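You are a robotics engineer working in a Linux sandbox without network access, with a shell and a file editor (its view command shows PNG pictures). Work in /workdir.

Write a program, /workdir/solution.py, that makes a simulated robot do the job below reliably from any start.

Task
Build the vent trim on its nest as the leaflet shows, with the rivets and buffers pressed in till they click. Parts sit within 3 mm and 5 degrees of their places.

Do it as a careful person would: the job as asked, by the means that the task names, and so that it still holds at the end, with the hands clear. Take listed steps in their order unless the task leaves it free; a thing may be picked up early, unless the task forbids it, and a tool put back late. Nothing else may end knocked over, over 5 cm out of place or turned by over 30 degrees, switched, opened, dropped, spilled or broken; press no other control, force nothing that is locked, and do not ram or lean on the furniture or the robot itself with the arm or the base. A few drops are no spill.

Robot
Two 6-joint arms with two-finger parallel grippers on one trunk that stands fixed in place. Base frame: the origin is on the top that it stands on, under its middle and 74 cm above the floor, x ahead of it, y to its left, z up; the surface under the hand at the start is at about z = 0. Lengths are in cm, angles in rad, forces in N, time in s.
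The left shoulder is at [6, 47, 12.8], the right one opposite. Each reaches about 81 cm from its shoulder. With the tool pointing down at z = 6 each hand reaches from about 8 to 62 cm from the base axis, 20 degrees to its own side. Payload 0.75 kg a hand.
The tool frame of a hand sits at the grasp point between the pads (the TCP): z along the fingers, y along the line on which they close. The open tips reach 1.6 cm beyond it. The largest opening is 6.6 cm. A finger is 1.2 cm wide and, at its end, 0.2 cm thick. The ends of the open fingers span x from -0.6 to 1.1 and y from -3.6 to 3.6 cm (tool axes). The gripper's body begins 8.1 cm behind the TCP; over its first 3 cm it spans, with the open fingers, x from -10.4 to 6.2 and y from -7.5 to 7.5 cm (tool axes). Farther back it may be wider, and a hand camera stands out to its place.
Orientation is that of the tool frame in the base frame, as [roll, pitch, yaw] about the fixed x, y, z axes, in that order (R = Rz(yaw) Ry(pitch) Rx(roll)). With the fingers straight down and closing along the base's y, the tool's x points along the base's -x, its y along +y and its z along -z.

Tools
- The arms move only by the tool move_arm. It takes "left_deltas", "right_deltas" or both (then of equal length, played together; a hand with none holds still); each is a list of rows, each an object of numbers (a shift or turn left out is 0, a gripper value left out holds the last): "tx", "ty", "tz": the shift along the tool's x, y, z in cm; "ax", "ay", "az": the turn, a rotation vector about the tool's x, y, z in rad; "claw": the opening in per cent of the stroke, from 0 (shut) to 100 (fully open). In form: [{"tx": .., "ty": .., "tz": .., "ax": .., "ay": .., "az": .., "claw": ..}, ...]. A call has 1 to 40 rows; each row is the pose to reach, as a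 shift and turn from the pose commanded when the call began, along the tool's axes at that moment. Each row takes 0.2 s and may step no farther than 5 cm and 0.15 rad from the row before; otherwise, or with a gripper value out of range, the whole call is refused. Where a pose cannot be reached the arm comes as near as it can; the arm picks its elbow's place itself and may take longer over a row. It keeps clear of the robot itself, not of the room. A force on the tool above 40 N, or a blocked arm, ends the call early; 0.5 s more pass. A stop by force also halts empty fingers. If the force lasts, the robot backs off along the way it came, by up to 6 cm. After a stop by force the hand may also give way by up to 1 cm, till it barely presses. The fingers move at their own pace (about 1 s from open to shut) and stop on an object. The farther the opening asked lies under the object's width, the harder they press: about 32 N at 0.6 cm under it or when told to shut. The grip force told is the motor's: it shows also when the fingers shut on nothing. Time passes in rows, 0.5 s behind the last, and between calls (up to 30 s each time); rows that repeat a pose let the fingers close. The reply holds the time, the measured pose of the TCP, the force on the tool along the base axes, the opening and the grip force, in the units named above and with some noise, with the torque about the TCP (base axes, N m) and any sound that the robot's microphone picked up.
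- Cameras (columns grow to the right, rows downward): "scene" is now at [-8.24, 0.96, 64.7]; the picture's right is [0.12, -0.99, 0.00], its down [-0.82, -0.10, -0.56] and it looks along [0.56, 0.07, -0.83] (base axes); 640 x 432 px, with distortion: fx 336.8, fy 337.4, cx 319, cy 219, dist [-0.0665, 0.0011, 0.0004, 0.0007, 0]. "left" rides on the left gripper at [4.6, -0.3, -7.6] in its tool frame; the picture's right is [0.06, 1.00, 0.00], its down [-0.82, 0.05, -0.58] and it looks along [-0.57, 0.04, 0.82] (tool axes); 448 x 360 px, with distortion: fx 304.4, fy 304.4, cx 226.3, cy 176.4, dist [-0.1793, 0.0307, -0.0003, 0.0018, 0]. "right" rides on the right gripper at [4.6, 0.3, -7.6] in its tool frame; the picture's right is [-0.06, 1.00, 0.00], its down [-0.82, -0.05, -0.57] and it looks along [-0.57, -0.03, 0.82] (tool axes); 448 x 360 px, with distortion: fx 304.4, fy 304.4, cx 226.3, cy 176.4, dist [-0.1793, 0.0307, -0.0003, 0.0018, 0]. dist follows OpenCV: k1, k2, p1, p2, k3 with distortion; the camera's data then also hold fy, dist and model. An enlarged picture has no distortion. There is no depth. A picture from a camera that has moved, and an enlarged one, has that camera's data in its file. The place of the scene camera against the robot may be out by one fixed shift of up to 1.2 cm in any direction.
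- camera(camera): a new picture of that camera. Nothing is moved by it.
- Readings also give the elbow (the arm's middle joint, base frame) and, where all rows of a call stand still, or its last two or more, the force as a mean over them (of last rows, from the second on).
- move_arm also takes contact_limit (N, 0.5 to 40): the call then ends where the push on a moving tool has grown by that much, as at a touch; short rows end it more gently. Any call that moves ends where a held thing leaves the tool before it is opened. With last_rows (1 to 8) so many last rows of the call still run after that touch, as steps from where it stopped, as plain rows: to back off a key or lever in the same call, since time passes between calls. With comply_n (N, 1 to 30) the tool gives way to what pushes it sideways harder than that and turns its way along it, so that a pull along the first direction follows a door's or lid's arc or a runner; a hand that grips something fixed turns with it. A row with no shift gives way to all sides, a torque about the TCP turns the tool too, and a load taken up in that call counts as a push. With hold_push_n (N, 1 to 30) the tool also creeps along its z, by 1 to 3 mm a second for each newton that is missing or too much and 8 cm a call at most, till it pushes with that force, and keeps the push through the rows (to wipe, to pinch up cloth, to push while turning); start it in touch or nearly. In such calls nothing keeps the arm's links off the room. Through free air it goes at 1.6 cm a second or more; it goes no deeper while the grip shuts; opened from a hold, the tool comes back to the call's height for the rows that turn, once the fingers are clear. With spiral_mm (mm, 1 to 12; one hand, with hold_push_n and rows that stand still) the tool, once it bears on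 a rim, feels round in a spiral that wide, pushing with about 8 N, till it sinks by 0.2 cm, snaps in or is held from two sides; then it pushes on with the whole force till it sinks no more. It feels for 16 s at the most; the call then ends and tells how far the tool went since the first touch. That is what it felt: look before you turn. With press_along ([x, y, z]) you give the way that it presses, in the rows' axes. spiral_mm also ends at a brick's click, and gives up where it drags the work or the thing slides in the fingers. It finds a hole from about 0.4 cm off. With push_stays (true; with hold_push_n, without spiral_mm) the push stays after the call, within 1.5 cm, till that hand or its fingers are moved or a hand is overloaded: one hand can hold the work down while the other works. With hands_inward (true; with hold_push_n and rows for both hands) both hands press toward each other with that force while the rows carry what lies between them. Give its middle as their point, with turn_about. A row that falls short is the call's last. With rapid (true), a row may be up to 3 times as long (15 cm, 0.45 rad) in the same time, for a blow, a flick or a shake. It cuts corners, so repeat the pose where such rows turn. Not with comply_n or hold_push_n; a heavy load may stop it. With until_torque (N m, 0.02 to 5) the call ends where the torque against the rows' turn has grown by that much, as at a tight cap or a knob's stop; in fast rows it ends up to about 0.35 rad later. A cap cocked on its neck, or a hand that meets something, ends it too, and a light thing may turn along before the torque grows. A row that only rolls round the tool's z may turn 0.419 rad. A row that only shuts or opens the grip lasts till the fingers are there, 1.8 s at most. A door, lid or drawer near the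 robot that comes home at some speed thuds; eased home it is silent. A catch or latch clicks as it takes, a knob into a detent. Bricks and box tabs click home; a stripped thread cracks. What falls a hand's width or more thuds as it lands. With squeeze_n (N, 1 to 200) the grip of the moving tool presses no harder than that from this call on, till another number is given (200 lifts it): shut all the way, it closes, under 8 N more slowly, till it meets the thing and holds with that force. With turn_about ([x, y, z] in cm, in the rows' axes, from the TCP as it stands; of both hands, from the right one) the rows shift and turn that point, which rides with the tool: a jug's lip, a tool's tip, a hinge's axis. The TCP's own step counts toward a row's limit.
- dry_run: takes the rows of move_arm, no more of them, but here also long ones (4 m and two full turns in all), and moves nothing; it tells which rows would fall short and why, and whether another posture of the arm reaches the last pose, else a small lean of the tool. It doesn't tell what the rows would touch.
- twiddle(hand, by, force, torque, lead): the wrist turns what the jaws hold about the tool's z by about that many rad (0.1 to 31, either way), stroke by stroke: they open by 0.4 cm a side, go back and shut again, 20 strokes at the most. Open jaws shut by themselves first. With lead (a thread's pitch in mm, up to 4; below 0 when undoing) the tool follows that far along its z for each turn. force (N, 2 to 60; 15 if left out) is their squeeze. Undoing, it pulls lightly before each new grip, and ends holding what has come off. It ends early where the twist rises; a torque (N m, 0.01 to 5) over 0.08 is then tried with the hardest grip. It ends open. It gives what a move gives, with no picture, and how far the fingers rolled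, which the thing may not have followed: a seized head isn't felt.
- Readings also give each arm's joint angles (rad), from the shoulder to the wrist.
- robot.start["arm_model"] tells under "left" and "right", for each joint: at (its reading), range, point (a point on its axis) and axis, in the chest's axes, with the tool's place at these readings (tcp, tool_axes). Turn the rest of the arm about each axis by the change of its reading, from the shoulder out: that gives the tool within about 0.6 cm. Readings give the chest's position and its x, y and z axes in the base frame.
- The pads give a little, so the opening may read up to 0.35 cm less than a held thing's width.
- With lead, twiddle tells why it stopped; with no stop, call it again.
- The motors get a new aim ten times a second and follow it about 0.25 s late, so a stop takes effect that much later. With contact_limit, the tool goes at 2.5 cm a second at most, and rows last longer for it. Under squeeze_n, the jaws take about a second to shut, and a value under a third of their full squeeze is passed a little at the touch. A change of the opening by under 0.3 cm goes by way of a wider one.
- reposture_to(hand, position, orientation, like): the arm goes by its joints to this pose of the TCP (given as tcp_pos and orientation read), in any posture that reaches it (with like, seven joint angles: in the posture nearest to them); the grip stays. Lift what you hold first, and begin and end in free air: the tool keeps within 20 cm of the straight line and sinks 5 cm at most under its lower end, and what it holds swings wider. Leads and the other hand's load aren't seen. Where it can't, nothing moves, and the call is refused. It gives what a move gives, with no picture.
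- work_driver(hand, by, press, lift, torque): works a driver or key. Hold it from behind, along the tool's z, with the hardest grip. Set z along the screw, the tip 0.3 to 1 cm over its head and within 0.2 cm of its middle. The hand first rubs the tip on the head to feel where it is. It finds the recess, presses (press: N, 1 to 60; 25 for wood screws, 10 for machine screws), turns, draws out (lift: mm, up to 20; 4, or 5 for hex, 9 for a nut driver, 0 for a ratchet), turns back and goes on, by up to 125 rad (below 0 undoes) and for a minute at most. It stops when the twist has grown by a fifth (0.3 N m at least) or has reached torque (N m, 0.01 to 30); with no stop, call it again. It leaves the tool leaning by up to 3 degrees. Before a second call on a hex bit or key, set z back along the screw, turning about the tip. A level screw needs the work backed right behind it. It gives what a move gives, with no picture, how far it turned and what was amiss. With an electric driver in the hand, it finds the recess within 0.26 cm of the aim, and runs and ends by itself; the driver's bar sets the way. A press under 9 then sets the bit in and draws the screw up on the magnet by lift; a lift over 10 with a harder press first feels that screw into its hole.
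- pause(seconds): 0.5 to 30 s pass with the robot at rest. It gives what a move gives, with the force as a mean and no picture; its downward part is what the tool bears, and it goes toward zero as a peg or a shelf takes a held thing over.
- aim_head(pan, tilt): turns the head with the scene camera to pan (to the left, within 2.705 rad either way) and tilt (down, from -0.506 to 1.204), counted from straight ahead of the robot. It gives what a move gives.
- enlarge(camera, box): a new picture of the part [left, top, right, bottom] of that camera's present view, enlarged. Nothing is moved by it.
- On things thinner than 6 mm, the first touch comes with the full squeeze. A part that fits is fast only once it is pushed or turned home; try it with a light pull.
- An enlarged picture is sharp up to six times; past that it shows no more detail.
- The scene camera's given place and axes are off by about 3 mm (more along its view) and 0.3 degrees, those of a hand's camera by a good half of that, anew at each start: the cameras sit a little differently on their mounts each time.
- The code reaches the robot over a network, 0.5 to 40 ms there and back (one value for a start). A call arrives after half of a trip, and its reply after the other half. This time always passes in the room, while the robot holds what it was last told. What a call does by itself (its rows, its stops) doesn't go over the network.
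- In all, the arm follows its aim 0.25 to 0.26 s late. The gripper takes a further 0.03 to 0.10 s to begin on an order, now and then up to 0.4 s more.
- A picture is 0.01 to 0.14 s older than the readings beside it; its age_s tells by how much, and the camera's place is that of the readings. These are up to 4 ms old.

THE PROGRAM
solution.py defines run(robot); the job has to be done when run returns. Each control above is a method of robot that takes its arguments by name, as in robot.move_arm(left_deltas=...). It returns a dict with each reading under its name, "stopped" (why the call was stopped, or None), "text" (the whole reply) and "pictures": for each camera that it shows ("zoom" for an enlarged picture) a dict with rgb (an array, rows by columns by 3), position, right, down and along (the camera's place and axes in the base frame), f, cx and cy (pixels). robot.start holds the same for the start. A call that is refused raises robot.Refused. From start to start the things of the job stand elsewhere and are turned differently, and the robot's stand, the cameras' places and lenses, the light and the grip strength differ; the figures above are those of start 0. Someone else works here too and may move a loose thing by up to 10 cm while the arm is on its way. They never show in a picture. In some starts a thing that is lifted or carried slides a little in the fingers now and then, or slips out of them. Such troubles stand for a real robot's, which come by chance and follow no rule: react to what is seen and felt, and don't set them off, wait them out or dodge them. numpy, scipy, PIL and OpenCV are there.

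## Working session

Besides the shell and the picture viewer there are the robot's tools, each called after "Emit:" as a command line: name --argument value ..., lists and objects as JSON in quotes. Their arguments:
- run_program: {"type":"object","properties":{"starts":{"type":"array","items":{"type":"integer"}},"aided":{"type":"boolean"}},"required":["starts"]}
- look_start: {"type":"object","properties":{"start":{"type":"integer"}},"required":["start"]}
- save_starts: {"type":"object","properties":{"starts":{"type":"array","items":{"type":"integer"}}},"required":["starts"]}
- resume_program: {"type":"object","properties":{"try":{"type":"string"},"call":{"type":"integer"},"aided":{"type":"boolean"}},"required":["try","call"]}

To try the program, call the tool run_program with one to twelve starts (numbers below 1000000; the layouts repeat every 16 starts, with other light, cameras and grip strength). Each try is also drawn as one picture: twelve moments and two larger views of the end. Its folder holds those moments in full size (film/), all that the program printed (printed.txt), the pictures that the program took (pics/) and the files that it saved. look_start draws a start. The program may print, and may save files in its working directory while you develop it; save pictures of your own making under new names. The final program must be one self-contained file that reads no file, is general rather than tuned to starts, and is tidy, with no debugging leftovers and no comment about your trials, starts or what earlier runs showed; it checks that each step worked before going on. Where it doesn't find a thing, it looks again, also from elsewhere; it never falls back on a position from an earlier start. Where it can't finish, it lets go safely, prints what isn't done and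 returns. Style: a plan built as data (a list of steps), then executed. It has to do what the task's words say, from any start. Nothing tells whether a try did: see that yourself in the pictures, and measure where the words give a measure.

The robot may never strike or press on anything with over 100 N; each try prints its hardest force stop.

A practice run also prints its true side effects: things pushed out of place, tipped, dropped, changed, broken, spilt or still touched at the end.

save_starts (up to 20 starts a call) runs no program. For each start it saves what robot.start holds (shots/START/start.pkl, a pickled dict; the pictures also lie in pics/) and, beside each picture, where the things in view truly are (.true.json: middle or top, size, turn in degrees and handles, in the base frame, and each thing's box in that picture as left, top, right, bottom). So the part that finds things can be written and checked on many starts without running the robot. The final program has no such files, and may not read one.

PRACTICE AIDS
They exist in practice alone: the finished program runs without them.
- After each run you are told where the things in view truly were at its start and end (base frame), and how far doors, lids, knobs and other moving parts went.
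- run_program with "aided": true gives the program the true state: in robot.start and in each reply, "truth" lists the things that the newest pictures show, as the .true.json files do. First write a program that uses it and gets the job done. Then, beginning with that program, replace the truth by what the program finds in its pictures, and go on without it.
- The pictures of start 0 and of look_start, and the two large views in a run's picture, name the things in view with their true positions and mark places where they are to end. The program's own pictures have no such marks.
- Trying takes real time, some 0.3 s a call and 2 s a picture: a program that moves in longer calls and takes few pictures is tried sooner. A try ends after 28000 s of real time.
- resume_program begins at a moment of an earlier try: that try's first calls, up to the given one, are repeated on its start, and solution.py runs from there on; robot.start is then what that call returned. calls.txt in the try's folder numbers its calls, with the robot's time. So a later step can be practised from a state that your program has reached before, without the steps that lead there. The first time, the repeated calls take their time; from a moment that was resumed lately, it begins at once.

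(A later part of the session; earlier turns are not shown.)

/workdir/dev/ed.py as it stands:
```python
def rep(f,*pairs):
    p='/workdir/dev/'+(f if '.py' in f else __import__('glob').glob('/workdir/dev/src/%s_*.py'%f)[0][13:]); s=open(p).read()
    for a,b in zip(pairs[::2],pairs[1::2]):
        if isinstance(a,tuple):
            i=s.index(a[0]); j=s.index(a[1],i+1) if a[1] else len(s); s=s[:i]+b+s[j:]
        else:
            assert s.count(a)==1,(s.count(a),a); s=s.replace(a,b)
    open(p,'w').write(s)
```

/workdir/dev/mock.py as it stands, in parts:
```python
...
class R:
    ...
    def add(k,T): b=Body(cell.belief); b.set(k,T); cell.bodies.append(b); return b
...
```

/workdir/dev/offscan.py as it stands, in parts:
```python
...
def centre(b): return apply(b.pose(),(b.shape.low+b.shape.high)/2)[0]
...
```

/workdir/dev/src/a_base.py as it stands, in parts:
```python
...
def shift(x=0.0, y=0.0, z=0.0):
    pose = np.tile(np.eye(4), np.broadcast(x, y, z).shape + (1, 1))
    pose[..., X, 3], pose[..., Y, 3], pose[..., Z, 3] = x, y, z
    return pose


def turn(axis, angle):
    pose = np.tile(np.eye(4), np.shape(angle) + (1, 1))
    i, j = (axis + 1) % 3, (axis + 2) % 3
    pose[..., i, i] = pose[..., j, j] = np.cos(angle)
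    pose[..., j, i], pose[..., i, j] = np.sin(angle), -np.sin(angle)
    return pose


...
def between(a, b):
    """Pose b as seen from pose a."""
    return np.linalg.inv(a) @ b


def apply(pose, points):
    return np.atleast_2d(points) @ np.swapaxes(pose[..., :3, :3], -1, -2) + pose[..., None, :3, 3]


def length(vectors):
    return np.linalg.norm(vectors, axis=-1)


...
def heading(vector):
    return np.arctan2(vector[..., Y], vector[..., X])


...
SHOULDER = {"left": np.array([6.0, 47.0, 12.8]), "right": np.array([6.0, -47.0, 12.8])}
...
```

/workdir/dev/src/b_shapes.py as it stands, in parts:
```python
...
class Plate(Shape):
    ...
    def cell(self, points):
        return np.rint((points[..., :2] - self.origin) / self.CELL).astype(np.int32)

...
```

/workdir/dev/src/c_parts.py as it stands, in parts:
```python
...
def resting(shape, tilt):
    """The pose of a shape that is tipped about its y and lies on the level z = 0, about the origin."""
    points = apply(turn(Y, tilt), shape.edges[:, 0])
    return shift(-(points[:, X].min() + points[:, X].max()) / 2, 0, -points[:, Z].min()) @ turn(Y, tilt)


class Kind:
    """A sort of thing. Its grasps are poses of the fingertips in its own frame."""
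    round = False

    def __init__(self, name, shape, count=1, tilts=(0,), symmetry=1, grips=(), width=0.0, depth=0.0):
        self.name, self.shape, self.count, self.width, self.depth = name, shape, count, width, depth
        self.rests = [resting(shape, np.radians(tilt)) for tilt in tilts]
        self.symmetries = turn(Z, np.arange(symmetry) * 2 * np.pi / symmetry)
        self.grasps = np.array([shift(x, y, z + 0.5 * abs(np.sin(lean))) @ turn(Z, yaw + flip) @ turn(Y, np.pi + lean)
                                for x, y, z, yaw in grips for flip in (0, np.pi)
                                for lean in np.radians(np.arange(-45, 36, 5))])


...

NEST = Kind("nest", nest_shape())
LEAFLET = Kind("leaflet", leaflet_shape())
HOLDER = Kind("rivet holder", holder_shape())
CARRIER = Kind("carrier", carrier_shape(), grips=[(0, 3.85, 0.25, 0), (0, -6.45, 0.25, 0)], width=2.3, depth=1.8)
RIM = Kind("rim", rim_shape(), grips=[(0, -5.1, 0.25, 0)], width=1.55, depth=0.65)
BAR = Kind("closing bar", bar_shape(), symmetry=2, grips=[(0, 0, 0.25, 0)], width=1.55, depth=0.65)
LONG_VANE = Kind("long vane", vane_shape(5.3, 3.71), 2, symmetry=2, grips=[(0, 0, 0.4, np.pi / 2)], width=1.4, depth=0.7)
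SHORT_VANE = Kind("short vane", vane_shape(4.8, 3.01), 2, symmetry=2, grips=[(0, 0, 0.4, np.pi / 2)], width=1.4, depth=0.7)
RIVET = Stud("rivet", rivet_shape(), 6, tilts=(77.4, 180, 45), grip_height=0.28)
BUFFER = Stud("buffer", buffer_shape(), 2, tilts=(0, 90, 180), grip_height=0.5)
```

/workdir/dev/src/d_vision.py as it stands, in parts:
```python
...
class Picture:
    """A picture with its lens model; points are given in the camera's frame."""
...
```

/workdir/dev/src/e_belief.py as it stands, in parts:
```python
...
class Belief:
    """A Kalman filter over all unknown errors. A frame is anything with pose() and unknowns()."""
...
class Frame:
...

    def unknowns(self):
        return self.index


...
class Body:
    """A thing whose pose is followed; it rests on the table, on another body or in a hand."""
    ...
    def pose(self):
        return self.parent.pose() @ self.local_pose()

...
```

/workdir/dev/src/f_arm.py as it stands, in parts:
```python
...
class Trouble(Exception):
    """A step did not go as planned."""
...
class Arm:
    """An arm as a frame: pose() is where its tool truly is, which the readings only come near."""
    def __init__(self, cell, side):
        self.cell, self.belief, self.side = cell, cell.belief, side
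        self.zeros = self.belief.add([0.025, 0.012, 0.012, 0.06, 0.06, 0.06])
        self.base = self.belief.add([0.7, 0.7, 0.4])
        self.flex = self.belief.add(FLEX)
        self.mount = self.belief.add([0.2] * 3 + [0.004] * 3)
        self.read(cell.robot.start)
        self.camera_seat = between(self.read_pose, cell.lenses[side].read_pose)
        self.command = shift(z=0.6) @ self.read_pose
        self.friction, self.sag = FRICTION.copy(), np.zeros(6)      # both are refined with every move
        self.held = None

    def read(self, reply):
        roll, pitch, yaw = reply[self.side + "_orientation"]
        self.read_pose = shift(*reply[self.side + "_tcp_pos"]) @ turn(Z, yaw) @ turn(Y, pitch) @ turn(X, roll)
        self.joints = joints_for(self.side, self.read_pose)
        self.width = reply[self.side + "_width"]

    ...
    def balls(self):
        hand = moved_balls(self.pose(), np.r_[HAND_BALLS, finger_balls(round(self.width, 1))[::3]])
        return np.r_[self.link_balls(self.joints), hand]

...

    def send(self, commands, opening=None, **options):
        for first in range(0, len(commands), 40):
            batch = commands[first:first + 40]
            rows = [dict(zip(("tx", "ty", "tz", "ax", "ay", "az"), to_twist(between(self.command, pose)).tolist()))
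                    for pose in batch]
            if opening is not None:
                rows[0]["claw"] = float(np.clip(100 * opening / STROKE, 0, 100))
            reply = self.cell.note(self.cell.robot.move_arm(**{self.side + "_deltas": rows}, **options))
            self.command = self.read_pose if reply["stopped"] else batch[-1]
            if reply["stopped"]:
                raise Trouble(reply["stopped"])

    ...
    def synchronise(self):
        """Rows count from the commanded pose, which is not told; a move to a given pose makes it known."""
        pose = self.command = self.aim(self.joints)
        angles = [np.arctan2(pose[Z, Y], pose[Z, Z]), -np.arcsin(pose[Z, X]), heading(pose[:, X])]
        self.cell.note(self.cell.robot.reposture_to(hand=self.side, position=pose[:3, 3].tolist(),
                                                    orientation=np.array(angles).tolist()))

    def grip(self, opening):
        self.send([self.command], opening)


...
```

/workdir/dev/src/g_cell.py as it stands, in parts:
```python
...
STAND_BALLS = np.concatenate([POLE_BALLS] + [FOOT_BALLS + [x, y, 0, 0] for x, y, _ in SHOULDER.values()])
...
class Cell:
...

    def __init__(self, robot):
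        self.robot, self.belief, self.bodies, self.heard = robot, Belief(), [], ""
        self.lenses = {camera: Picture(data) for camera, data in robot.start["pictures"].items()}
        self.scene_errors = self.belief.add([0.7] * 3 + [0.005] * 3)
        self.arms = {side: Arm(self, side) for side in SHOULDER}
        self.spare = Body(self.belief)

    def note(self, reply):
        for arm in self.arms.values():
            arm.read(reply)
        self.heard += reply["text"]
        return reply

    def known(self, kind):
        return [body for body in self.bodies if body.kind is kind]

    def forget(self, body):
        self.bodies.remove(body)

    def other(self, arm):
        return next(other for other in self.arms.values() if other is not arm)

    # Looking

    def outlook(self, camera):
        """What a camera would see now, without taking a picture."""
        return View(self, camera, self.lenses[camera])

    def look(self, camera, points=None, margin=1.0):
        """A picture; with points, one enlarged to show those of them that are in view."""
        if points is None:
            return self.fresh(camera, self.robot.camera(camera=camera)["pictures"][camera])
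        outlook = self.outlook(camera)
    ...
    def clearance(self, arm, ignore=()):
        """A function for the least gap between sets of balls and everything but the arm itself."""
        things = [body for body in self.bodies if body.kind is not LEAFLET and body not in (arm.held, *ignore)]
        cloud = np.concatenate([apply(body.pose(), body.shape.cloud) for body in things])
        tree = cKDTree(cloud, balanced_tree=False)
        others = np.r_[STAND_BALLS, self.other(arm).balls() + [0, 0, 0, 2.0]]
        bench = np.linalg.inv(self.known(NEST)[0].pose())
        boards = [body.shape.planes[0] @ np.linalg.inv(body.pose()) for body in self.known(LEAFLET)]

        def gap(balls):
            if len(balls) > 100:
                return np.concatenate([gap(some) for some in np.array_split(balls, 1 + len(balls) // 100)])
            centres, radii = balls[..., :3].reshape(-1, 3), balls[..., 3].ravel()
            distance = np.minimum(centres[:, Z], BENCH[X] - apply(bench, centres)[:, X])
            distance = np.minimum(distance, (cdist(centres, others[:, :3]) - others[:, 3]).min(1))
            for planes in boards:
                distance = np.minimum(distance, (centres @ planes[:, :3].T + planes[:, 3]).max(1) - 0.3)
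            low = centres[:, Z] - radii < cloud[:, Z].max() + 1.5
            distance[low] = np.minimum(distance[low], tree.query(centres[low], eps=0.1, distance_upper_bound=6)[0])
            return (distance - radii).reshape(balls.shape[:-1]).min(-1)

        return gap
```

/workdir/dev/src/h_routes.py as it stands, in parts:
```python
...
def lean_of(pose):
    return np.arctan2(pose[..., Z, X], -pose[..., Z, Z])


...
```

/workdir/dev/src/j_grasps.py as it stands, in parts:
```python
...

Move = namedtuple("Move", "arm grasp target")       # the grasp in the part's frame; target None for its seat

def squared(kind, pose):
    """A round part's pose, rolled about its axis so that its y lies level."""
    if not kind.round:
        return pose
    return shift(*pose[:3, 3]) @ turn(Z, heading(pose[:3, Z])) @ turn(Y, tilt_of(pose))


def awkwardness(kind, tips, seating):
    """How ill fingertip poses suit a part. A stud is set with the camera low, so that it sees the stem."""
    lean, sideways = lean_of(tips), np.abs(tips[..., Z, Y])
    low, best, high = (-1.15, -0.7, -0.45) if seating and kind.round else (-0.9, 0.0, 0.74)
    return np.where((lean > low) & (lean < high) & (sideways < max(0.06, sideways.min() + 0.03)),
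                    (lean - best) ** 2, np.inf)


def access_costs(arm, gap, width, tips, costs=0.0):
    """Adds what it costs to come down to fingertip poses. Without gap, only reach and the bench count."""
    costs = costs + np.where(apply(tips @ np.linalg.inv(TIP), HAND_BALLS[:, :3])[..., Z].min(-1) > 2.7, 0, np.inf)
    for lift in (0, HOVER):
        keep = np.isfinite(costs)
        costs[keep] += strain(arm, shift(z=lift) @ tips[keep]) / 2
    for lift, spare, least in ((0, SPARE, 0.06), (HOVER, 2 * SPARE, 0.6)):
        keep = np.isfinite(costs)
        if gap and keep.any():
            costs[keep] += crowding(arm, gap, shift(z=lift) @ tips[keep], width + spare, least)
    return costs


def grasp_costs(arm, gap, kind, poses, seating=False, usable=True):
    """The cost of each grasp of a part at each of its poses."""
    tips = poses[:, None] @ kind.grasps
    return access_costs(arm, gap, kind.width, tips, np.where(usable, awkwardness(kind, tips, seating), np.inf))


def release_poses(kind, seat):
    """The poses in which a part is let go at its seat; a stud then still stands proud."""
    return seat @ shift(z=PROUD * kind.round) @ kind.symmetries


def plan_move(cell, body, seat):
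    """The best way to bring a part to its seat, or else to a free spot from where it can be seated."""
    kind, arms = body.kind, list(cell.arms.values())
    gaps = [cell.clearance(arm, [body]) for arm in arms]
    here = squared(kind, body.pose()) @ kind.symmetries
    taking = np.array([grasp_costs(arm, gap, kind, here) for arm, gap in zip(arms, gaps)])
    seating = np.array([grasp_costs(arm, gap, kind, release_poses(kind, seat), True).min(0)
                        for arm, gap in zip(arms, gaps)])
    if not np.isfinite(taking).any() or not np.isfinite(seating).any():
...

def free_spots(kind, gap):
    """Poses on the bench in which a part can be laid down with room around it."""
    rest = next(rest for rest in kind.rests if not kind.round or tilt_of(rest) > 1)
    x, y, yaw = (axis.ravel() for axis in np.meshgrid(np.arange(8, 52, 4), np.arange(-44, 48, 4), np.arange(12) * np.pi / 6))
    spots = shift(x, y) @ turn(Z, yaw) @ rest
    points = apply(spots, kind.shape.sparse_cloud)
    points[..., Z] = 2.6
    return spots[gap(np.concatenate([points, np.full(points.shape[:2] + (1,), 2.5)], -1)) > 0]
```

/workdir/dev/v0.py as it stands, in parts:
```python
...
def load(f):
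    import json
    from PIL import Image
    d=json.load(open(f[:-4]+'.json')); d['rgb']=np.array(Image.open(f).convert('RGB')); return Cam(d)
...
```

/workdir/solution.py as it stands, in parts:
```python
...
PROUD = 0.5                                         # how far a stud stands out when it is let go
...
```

View /workdir/start0/pics/000_scene.png

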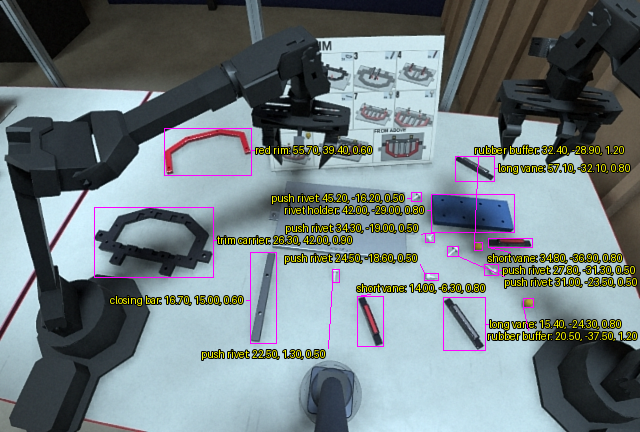

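```bash
cd /workdir; ls; ls runs runs/015_start36 shots shots/0 | head -100; tail -40 runs/015_start36/out.txt | cut -c1-220
```

```text
dev
pics
runs
shots
solution.py
start0
runs:
002_start1
003_start2
004_start2
005_start13
005_start14
005_start18
005_start2
006_start0
006_start9
007_start2
008_start2
009_start0
009_start7
010_start0
011_start32
012_start33
012_start34
013_start35
014_start36
014_start37
015_start36
015_start37

runs/015_start36:
bodies.pkl
calls.txt
dbg.pkl
film
film.png
meas.pkl
mosaic.pkl
out.txt
ov
pics
printed.txt
solution.py

shots:
0
1
10
11
12
13
14
15
2
3
4
5
6
7
8
9

shots/0:
pics
start.pkl
[337 424/493]   grip r (2.0999999999999996,) w 2.11 F 0.1
[338 426/494]   move r 6 to [36.39 -5.02  5.58] lean 0 miss [-0.04 -0.02  0.04] 3.9 mrad F [-1.6 -1.1 -1.3] w 2.11
[339 426/495]    see r carrier2 sup 0.58 seen 38 chi 0.7 d [-0.   -0.01  0.  ] [37.2   0.92  1.25] tilt 0.1 yaw -89.9 | err [ 0.   -0.08  0.05] tilt 0
[339 426/496]    see r short vane8 sup 0.69 seen 49 chi 1.6 d [ 0.05 -0.01 -0.04] [36.35 -5.05  1.81] tilt 2.1 yaw -90.1 | err [-0.04 -0.08  0.04] tilt 0
[340 426/497]    see s carrier2 sup 0.76 seen 75 chi 0.5 d [-0.  0. -0.] [37.2   0.92  1.25] tilt 0.1 yaw -90.0 | err [ 0.   -0.08  0.05] tilt 0
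[340 426/497]    see s short vane8 sup 0.86 seen 17 chi 1.1 LOOSE d [ 0.1  -0.11 -0.09] [36.45 -5.16  1.73] tilt 2.9 yaw -91.5 | err [ 0.03 -0.13 -0.05] tilt 0
[341 426/498]    see l carrier2 sup 0.73 seen 92 chi 2.4 d [-0.01 -0.   -0.  ] [37.2   0.92  1.25] tilt 0.1 yaw -90.0 | err [ 0.   -0.08  0.05] tilt 0
[341 426/499]    see l short vane8 sup 0.74 seen 49 chi 2.9 LOOSE d [-0.18  0.43  0.28] [36.27 -4.73  2.01] tilt 5.2 yaw -91.6 | err [-0.13  0.33  0.23] tilt 0
[341 426/499] == misfit (np.float64(0.6406948690323739), np.float64(0.37199542134272545))
[341 426/499] ===== rim on the carrier
[342 426/503] == pick left True
[343 436/506]   move r 17 to [ 27.   -46.05  24.  ] lean -14 miss [ 0.09 -0.06 -0.18] 5.7 mrad F [ 0.2 -0.3 -0.8] w 6.59
[344 442/510]   move l 29 to [48.19 46.29  3.8 ] lean 5 miss [ 0.09 -0.16  0.11] 3.0 mrad F [ 0.8 -0.3 -0.4] w 2.98
[345 442/511]    see l rim3 sup 0.86 seen 37 chi 1.1 LOOSE d [0.36 0.07 0.01] [43.71 44.77  0.01] tilt 0.0 yaw 108.2 | err [ 0.21  0.07 -0.05] tilt 0
[346 445/512]   move l 4 to [48.55 46.36  2.11] lean 5 miss [-0.1  -0.16  0.06] 2.0 mrad F [ 0.6 -0.5 -1.2] w 2.27
[347 446/513]   move l 4 to [48.55 46.36  0.31] lean 5 miss [-0.06 -0.06 -0.05] 4.5 mrad F [ 1.5 -1.1 -0.2] w 2.27
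[348 446/514]    see l rim3 sup 0.89 seen 32 chi 5.7 d [0.02 0.03 0.02] [43.72 44.79  0.01] tilt 0.0 yaw 108.2 | err [ 0.22  0.09 -0.05] tilt 0
[349 448/515]   grip l (0.0,) w 1.54 F 30.6
[350 450/516]   move l 6 to [48.5  46.3   3.75] lean 5 miss [ 0.02 -0.02  0.02] 2.4 mrad F [-0.2  0.2 -0.8] w 1.54
[351 450/517]    see l rim3 sup 0.94 seen 28 chi 1.7 d [-0.08 -0.05 -0.02] [43.83 44.88  3.54] tilt 0.2 yaw 108.1 | err [ 0.23  0.19 -0.03] tilt 0
[351 450/517] == in hand [ 0.03  0.    0.04  0.   -0.    0.  ]
[352 456/522]   move l 26 to [11.57  9.48  3.75] lean 5 miss [-0.19  0.11 -0.05] 10.3 mrad F [-0.9  2.2 -1.5] w 1.54
[353 456/523]    see l rim3 sup 0.79 seen 29 chi 2.5 d [-0.01 -0.01 -0.01] [15.7  12.13  3.45] tilt 0.6 yaw -60.5 | err [-0.2  -0.08  0.08] tilt 1
[354 459/526]   move l 8 to [11.57  9.49  0.31] lean 5 miss [ 0.15 -0.04  0.09] 2.0 mrad F [ 0.1 -0.3  4. ] w 1.54
[355 460/527]   grip l (2.25,) w 2.24 F 0.1
[356 462/528]   move l 6 to [11.71  9.35  3.89] lean 5 miss [ 0.04 -0.03  0.01] 4.9 mrad F [-1.3  0.1 -0.2] w 2.24
[357 462/529]    see l rim3 sup 0.74 seen 32 chi 0.1 d [-0.01  0.02  0.01] [15.99 12.02  0.  ] tilt 0.0 yaw -59.8 | err [-0.21 -0.08 -0.06] tilt 0
[358 462/530]    see s rim3 sup 0.83 seen 51 chi 2.0 LOOSE d [ 0.27  0.14 -0.24] [16.26 12.16 -0.24] tilt 1.4 yaw -59.7 | err [ 0.07  0.05 -0.3 ] tilt 0
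[358 462/530] TROUBLE no hand can get at the rim
[358 462/530] Traceback (most recent call last):
  File "solution.py", line 1725, in _
    try: old(_Robot(robot))
         ~~~^^^^^^^^^^^^^^^
  File "solution.py", line 1634, in run
    m=plan_move(cell,body,base.pose()@st.seat); LOG('== pick',m.arm.side,m.target is not None)
  File "solution.py", line 1394, in plan_move
    raise Trouble(f"no hand can get at the {kind.name}")
<run_path>.Trouble: no hand can get at the rim

[358 462/530] END wait 421
```

```bash
kill -- -$(cat /tmp/bash_jobs.1000/ac637eb7ebef/pid) 2>/dev/null; cd /workdir/dev; cat > /tmp/e1.py <<'EOF'
import sys; sys.path.insert(0,'/workdir/dev')
from ed import rep
rep('c', ('class Kind:','NEST = Kind'), '''Grip = namedtuple("Grip", "width poses")           # poses of the fingertips in the part's frame


class Kind:
    """A sort of thing. It is seated with its first grip; depth is how far it then goes in."""
    round = False

    def __init__(self, name, shape, count=1, tilts=(0,), symmetry=1, holds=(), width=0.0, depth=0.0):
        self.name, self.shape, self.count, self.depth = name, shape, count, depth
        self.rests = [resting(shape, np.radians(tilt)) for tilt in tilts]
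        self.symmetries = turn(Z, np.arange(symmetry) * 2 * np.pi / symmetry)
        poses = [shift(x, y, z + 0.5 * abs(np.sin(lean))) @ turn(Z, yaw + flip) @ turn(Y, np.pi + lean)
                 for x, y, z, yaw in holds for flip in (0, np.pi) for lean in np.radians(np.arange(-45, 36, 5))]
        self.grips = [Grip(width, np.array(poses))]


class Stud(Kind):
    """A rivet or buffer. It is held by its head or, just to move it, by its stem or its two ends."""
    round = True

    def __init__(self, name, shape, count, tilts, head):
        low, high = shape.low[Z], shape.high[Z]
        super().__init__(name, shape, count, tilts, symmetry=24, depth=-low - PROUD)
        fan = turn(Y, np.radians(np.arange(0, 360, 4))) @ shift(z=0.25)
        self.grips = [Grip(2 * shape.high[X], shift(z=head) @ fan), Grip(0.56, shift(z=-0.85) @ fan),
                      Grip(high - low, shift(z=(low + high) / 2) @ turn(Y, np.pi / 2) @ turn(Z, [-1.57, 1.57]) @ fan[0])]


''', 'grips=[(0, 3.85','holds=[(0, 3.85','grips=[(0, -5.1','holds=[(0, -5.1','grips=[(0, 0, 0.25','holds=[(0, 0, 0.25',
'3.71), 2, symmetry=2, grips=','3.71), 2, symmetry=2, holds=','3.01), 2, symmetry=2, grips=','3.01), 2, symmetry=2, holds=',
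'grip_height=0.28','head=0.28','tilts=(0, 90, 180), grip_height=0.5','tilts=(90, 0, 180), head=0.5')

rep('f', '''            reply = self.cell.note(self.cell.robot.move_arm(**{self.side + "_deltas": rows}, **options))
            self.command = self.read_pose if reply["stopped"] else batch[-1]
            if reply["stopped"]:
''','''            reply = self.cell.act("move_arm", **{self.side + "_deltas": rows})
            self.command = batch[-1]
            if reply["stopped"]:
                self.synchronise()
''','def send(self, commands, opening=None, **options):','def send(self, commands, opening=None):',
('        self.cell.note(self.cell.robot.reposture_to','    def grip'),'''        self.cell.act("reposture_to", hand=self.side, position=pose[:3, 3].tolist(), orientation=angles.tolist())

''','angles = [np.arctan2(pose[Z, Y], pose[Z, Z]), -np.arcsin(pose[Z, X]), heading(pose[:, X])]','angles = np.array([np.arctan2(pose[Z, Y], pose[Z, Z]), -np.arcsin(pose[Z, X]), heading(pose[:, X])])',
'        self.held = None\n','        self.held, self.held_width = None, 0.0\n')

rep('g', ('    def __init__(self, robot):','    def other('),'''    def __init__(self, robot):
        self.robot, self.belief, self.heard = robot, Belief(), ""
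        self.bodies, self.fitted, self.failures = [], [], []        # failures: where a part could not be had
        self.lenses = {camera: Picture(data) for camera, data in robot.start["pictures"].items()}
        self.scene_errors = self.belief.add([0.7] * 3 + [0.005] * 3)
        self.arms = {side: Arm(self, side) for side in SHOULDER}
        self.spare = Body(self.belief)

    def act(self, control, **arguments):
        try:
            reply = getattr(self.robot, control)(**arguments)
        except self.robot.Refused as refusal:
            raise Trouble(str(refusal)) from refusal
        for arm in self.arms.values():
            arm.read(reply)
        self.heard += reply["text"]
        return reply

    def known(self, kind):
        return [body for body in self.bodies if body.kind is kind]

    def loose(self, kind):
        return [body for body in self.known(kind) if body not in self.fitted]

    def forget(self, body):
        self.failures.append(body.centre())
        self.bodies.remove(body)

    def doubt(self, body):
        return sum(length(place - body.centre()) < 1 for place in self.failures)

''',
'''        others = np.r_[STAND_BALLS, self.other(arm).balls() + [0, 0, 0, 2.0]]
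''','''        other = self.other(arm)
        others = STAND_BALLS if other in ignore else np.r_[STAND_BALLS, other.balls() + [0, 0, 0, 2.0]]
''')
rep('e','''    def unknowns(self):
        return [*self.parent''','''    def centre(self):
        return apply(self.pose(), self.shape.corners).mean(0)

    def unknowns(self):
        return [*self.parent''')

rep('j', 'Move = namedtuple("Move", "arm grasp target")       # the grasp in the part\'s frame; target None for its seat',
 'Move = namedtuple("Move", "cost body arm grasp width spot")         # without a spot, the part goes to its seat',
 ('def awkwardness','def access_costs'), '''def awkwardness(kind, tips, seating):
    """How ill fingertip poses suit a part. A stud is set with the camera low, so that it sees the stem."""
    lean, sideways = lean_of(tips), np.abs(tips[..., Z, Y])
    low, best, high = (-1.15, -0.7, -0.45) if seating and kind.round else (-0.9, 0.0, 0.74)
    return np.where((lean > low) & (lean < high) & (sideways < max(0.06, sideways.min() + 0.03)),
                    (lean - best) ** 2 + sideways, np.inf)


''',
 ('def grasp_costs','def release_poses'), '''def grasp_costs(arms, gaps, kind, grip, poses, seating=False, usable=(True, True)):
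    """The cost for each arm, each pose of a part and each grasp of a grip."""
    tips = poses[:, None] @ grip.poses
    costs = awkwardness(kind, tips, seating)
    return np.array([access_costs(arm, gap, grip.width, tips, np.where(use, costs, np.inf))
                     for arm, gap, use in zip(arms, gaps, usable)])


''',
 ('def plan_move',None), '''def free_spots(kind, gap):
    """Places on the bench with room around them, as poses in which a part lies there."""
    x, y, yaw = np.reshape(np.meshgrid(np.arange(8, 52, 4), np.arange(-44, 48, 4), np.arange(12) * np.pi / 6), (3, -1))
    spots = shift(x, y) @ turn(Z, yaw) @ kind.rests[0]
    points = apply(spots, kind.shape.sparse_cloud)
    points[..., Z] = 3.1
    return spots[gap(np.concatenate([points, np.full(points.shape[:2] + (1,), 3.0)], -1)) > 0]


def laid(kind, spots):
    """The poses in which a part is let go at free spots; a stud is then held level."""
    return spots @ between(kind.rests[0], resting(kind.shape, np.pi / 2)) if kind.round else spots


class Planner:
    """Weighs the ways to bring one part to a seat."""

    def __init__(self, cell, body, seat):
        self.cell, self.body, self.kind, self.seat = cell, body, body.kind, seat
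        self.arms = list(cell.arms.values())
        self.gaps = [cell.clearance(arm, [body, *self.arms]) for arm in self.arms]
        self.here = squared(body.kind, body.pose()) @ body.kind.symmetries
        self.seating = self.costs(body.kind.grips[0], release_poses(body.kind, seat), seating=True).min(1)

    def costs(self, grip, poses, roughly=False, **options):
        return grasp_costs(self.arms, [None, None] if roughly else self.gaps, self.kind, grip, poses, **options)

    def move(self, grip, taking, putting, spot=None):
        """The cheapest move; after a failure, chance has a say, so that the same is not tried again."""
        luck = np.random.default_rng(len(self.cell.failures)).random(taking.shape)
        costs = taking + putting[:, None] + self.cell.doubt(self.body) * (2 + luck)
        i, j, k = np.unravel_index(costs.argmin(), costs.shape)
        grasp = between(self.body.pose(), self.here[j] @ grip.poses[k])
        return Move(costs.min(), self.body, self.arms[i], grasp, grip.width, spot)

    def direct(self):
        grip = self.kind.grips[0]
        return self.move(grip, self.costs(grip, self.here), self.seating)

    def staged(self, grip):
        """Moves to free spots from where the part can be seated."""
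        taking, spots = self.costs(grip, self.here), free_spots(self.kind, self.gaps[0])
        extra = 0.5 if grip is self.kind.grips[0] else 1.5
        for roughly, keep in ((True, 80), (False, 5)):
            if len(spots):
                putting = self.costs(grip, laid(self.kind, spots), roughly, usable=np.isfinite(taking).any(1))
                again = self.costs(self.kind.grips[0], spots, roughly, usable=np.isfinite(self.seating))
                detour = length(spots[:, :2, 3] - self.seat[:2, 3]) + length(spots[:, :2, 3] - self.here[0, :2, 3])
                putting += ((1.5 * again + self.seating[:, None]).min((0, 2)) + detour / 200 + extra)[:, None]
                totals = (putting + taking.min(1)[:, None]).min((0, 2))
                best = np.argsort(totals)[:min(keep, np.isfinite(totals).sum())]
                spots, putting = spots[best], putting[:, best]
        return [self.move(grip, taking, putting[:, i], spot) for i, spot in enumerate(spots)]


def plan_move(cell, bodies, seat):
    """The best move that brings one of the parts to the seat, or nearer to it."""
    planners = [Planner(cell, body, seat) for body in bodies]
    moves = [planner.direct() for planner in planners]
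    for grip in bodies[0].kind.grips:
        if min(move.cost for move in moves) > 4:
            moves += [move for planner in planners for move in planner.staged(grip)]
    best = min(moves, key=lambda move: move.cost)
    if not np.isfinite(best.cost):
        raise Trouble(f"no hand can bring the {best.body.kind.name} to its place")
    return best
''')
EOF
python3 /tmp/e1.py; cat mock.py; python3 - <<'EOF'
import json,glob
t=json.load(open(glob.glob('/workdir/shots/12/pics/*scene*.true.json')[0]))
print(t if isinstance(t,dict) and 0 else json.dumps(t)[:1500])
EOF
```

```text
from lib import *
KINDS={k.name:k for k in (NEST,LEAFLET,HOLDER,CARRIER,RIM,BAR,LONG_VANE,SHORT_VANE,RIVET,BUFFER)}
class R:
    def __init__(s,i): s.start=pickle.load(open('/workdir/shots/%d/start.pkl'%i,'rb')); s.rows=0
def follow(s,tips,pushes=0,opening=None):
    s.joints=s.joints_at(tips[-1]); s.cell.robot.rows+=len(tips)
    if opening is not None: s.width=opening
Arm.follow=follow
LF={0:(3,17,0),1:(2,15,-.08),2:(0,19.4,0),3:(0,18,-.1),4:(0,21,0),5:(-4,15,.03),6:(-2,21,0),7:(1,21,0),8:(0,20,.05),9:(-4,19,0),10:(-3,21,0),11:(0,18,0),12:(0,17,0),13:(1,17,-.12),14:(1,21,0),15:(-3,19,0)}
NP={1:(37,-4),3:(37,-4),8:(37,-9)}
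def make(i):
    cell=Cell(R(i)); TR=json.load(open('/workdir/shots/%d/pics/000_scene.true.json'%i))['things']
    def add(k,T): b=Body(cell.belief); b.set(k,T); cell.bodies.append(b); return b
    for t in TR:
        k=next(v for n,v in KINDS.items() if t['name'].endswith(n)); T=turn(Z,np.radians(t['yaw']+(90 if k.round else 0)))@resting(k.shape,np.radians(t['tilt'] if k.round else 0))
        c=apply(T,(k.shape.low+k.shape.high)/2)[0]; add(k,shift(*(t['centre'][:2]-c[:2]))@T)
    N=cell.known(HOLDER)[0].pose()@shift(-30,-5) if i not in NP else shift(*NP[i])@turn(Z,-np.pi/2)
    add(NEST,N); add(LEAFLET,N@shift(*LF[i][:2])@turn(Z,LF[i][2])); return cell
if __name__=='__main__':
  for i in map(int,sys.argv[1:]):
    cell=make(i); t0=time.time(); done=[]; s=''
    for a in cell.arms.values(): park(a)
    for st in PLAN:
        c=[b for b in cell.known(st.kind) if b not in done]
        if not c: s+=' -'; continue
        b=c[0]; seat=cell.known(st.base)[0].pose()@st.seat; s+=' '+st.kind.name[:2]
        try:
          for _ in range(3):
            m=plan_move(cell,b,seat); a=m.arm; park(cell.other(a)); g=b.pose()@m.grasp; s+='%s%.0f'%(a.side[0].upper(),np.degrees(lean_of(g)))
            travel(a,shift(z=HOVER)@g,b.kind.width+1.6); a.follow([g],opening=b.kind.width); b.hand_to(a); a.held=b; a.follow([shift(z=HOVER)@g])
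            T=(release_poses(b.kind,seat) if m.target is None else m.target[None])@m.grasp
            gap=cell.clearance(a); a.held=None; T=T[np.argmin(strain(a,T)+crowding(a,gap,T,b.kind.width+.7,.06))]; a.held=b
            travel(a,shift(z=HOVER)@T); a.follow([T]); b.hand_to(TABLE); a.held=None; a.follow([shift(z=HOVER)@T])
            if m.target is None: break
        except Trouble as e:
            s+='[%s @%s]'%(str(e)[:20],b.pose()[:2,3].round()); b.set(b.kind,seat)
            for a in cell.arms.values(): a.held=None
        done.append(b)
        for a in cell.arms.values(): park(a)
    print(i,s,'rows',cell.robot.rows,'%.0fs'%(time.time()-t0),flush=True)
{"time_s": 0.0, "things": [{"name": "trim carrier", "centre": [24.7, 38.8, 0.9], "size": [28.0, 15.2, 1.8], "yaw": 70.0, "tilt": 0, "foot_top_z": [0.0, 1.8], "box": [114, 167, 219, 243]}, {"name": "red rim", "centre": [46.0, 38.4, 0.6], "size": [22.2, 11.8, 1.1], "yaw": -86.0, "tilt": 0, "foot_top_z": [0.0, 1.1], "box": [163, 114, 241, 151]}, {"name": "closing bar", "centre": [15.0, -16.8, 0.6], "size": [18.4, 1.6, 1.1], "yaw": -102.0, "tilt": 0, "foot_top_z": [0.0, 1.1], "box": [370, 250, 460, 285]}, {"name": "short vane", "centre": [7.0, -31.5, 0.8], "size": [1.4, 9.6, 1.5], "yaw": -7.0, "tilt": 0, "foot_top_z": [0.0, 1.5], "box": [465, 303, 515, 324]}, {"name": "long vane", "centre": [36.8, -45.2, 0.8], "size": [1.4, 10.6, 1.5], "yaw": 34.0, "tilt": 0, "foot_top_z": [0.0, 1.5], "box": [512, 181, 547, 204]}, {"name": "long vane", "centre": [22.9, -17.8, 0.8], "size": [1.4, 10.6, 1.5], "yaw": 5.0, "tilt": 0, "foot_top_z": [0.0, 1.5], "box": [393, 228, 443, 237]}, {"name": "short vane", "centre": [28.4, -18.7, 0.8], "size": [1.4, 9.6, 1.5], "yaw": 23.0, "tilt": 0, "foot_top_z": [0.0, 1.5], "box": [401, 204,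 442, 220]}, {"name": "push rivet", "centre": [23.2, -4.9, 0.5], "size": [1.4, 1.4, 2.8], "yaw": 58.0, "tilt": 77, "foot_top_z": [-0.6, 1.6], "box": [354, 219, 365, 231]}, {"name": "push rivet", "centre": [60.0, -26.2, 0.5], "size": [1.4, 1.4, 2.8], "yaw": 111.0, "tilt": 77, "foot_top_z": [-0.6, 1.6]}, {"name": "push rivet", "centre": [46.6, -7.3, 1.1], "size": [1.4, 1.4, 2
```

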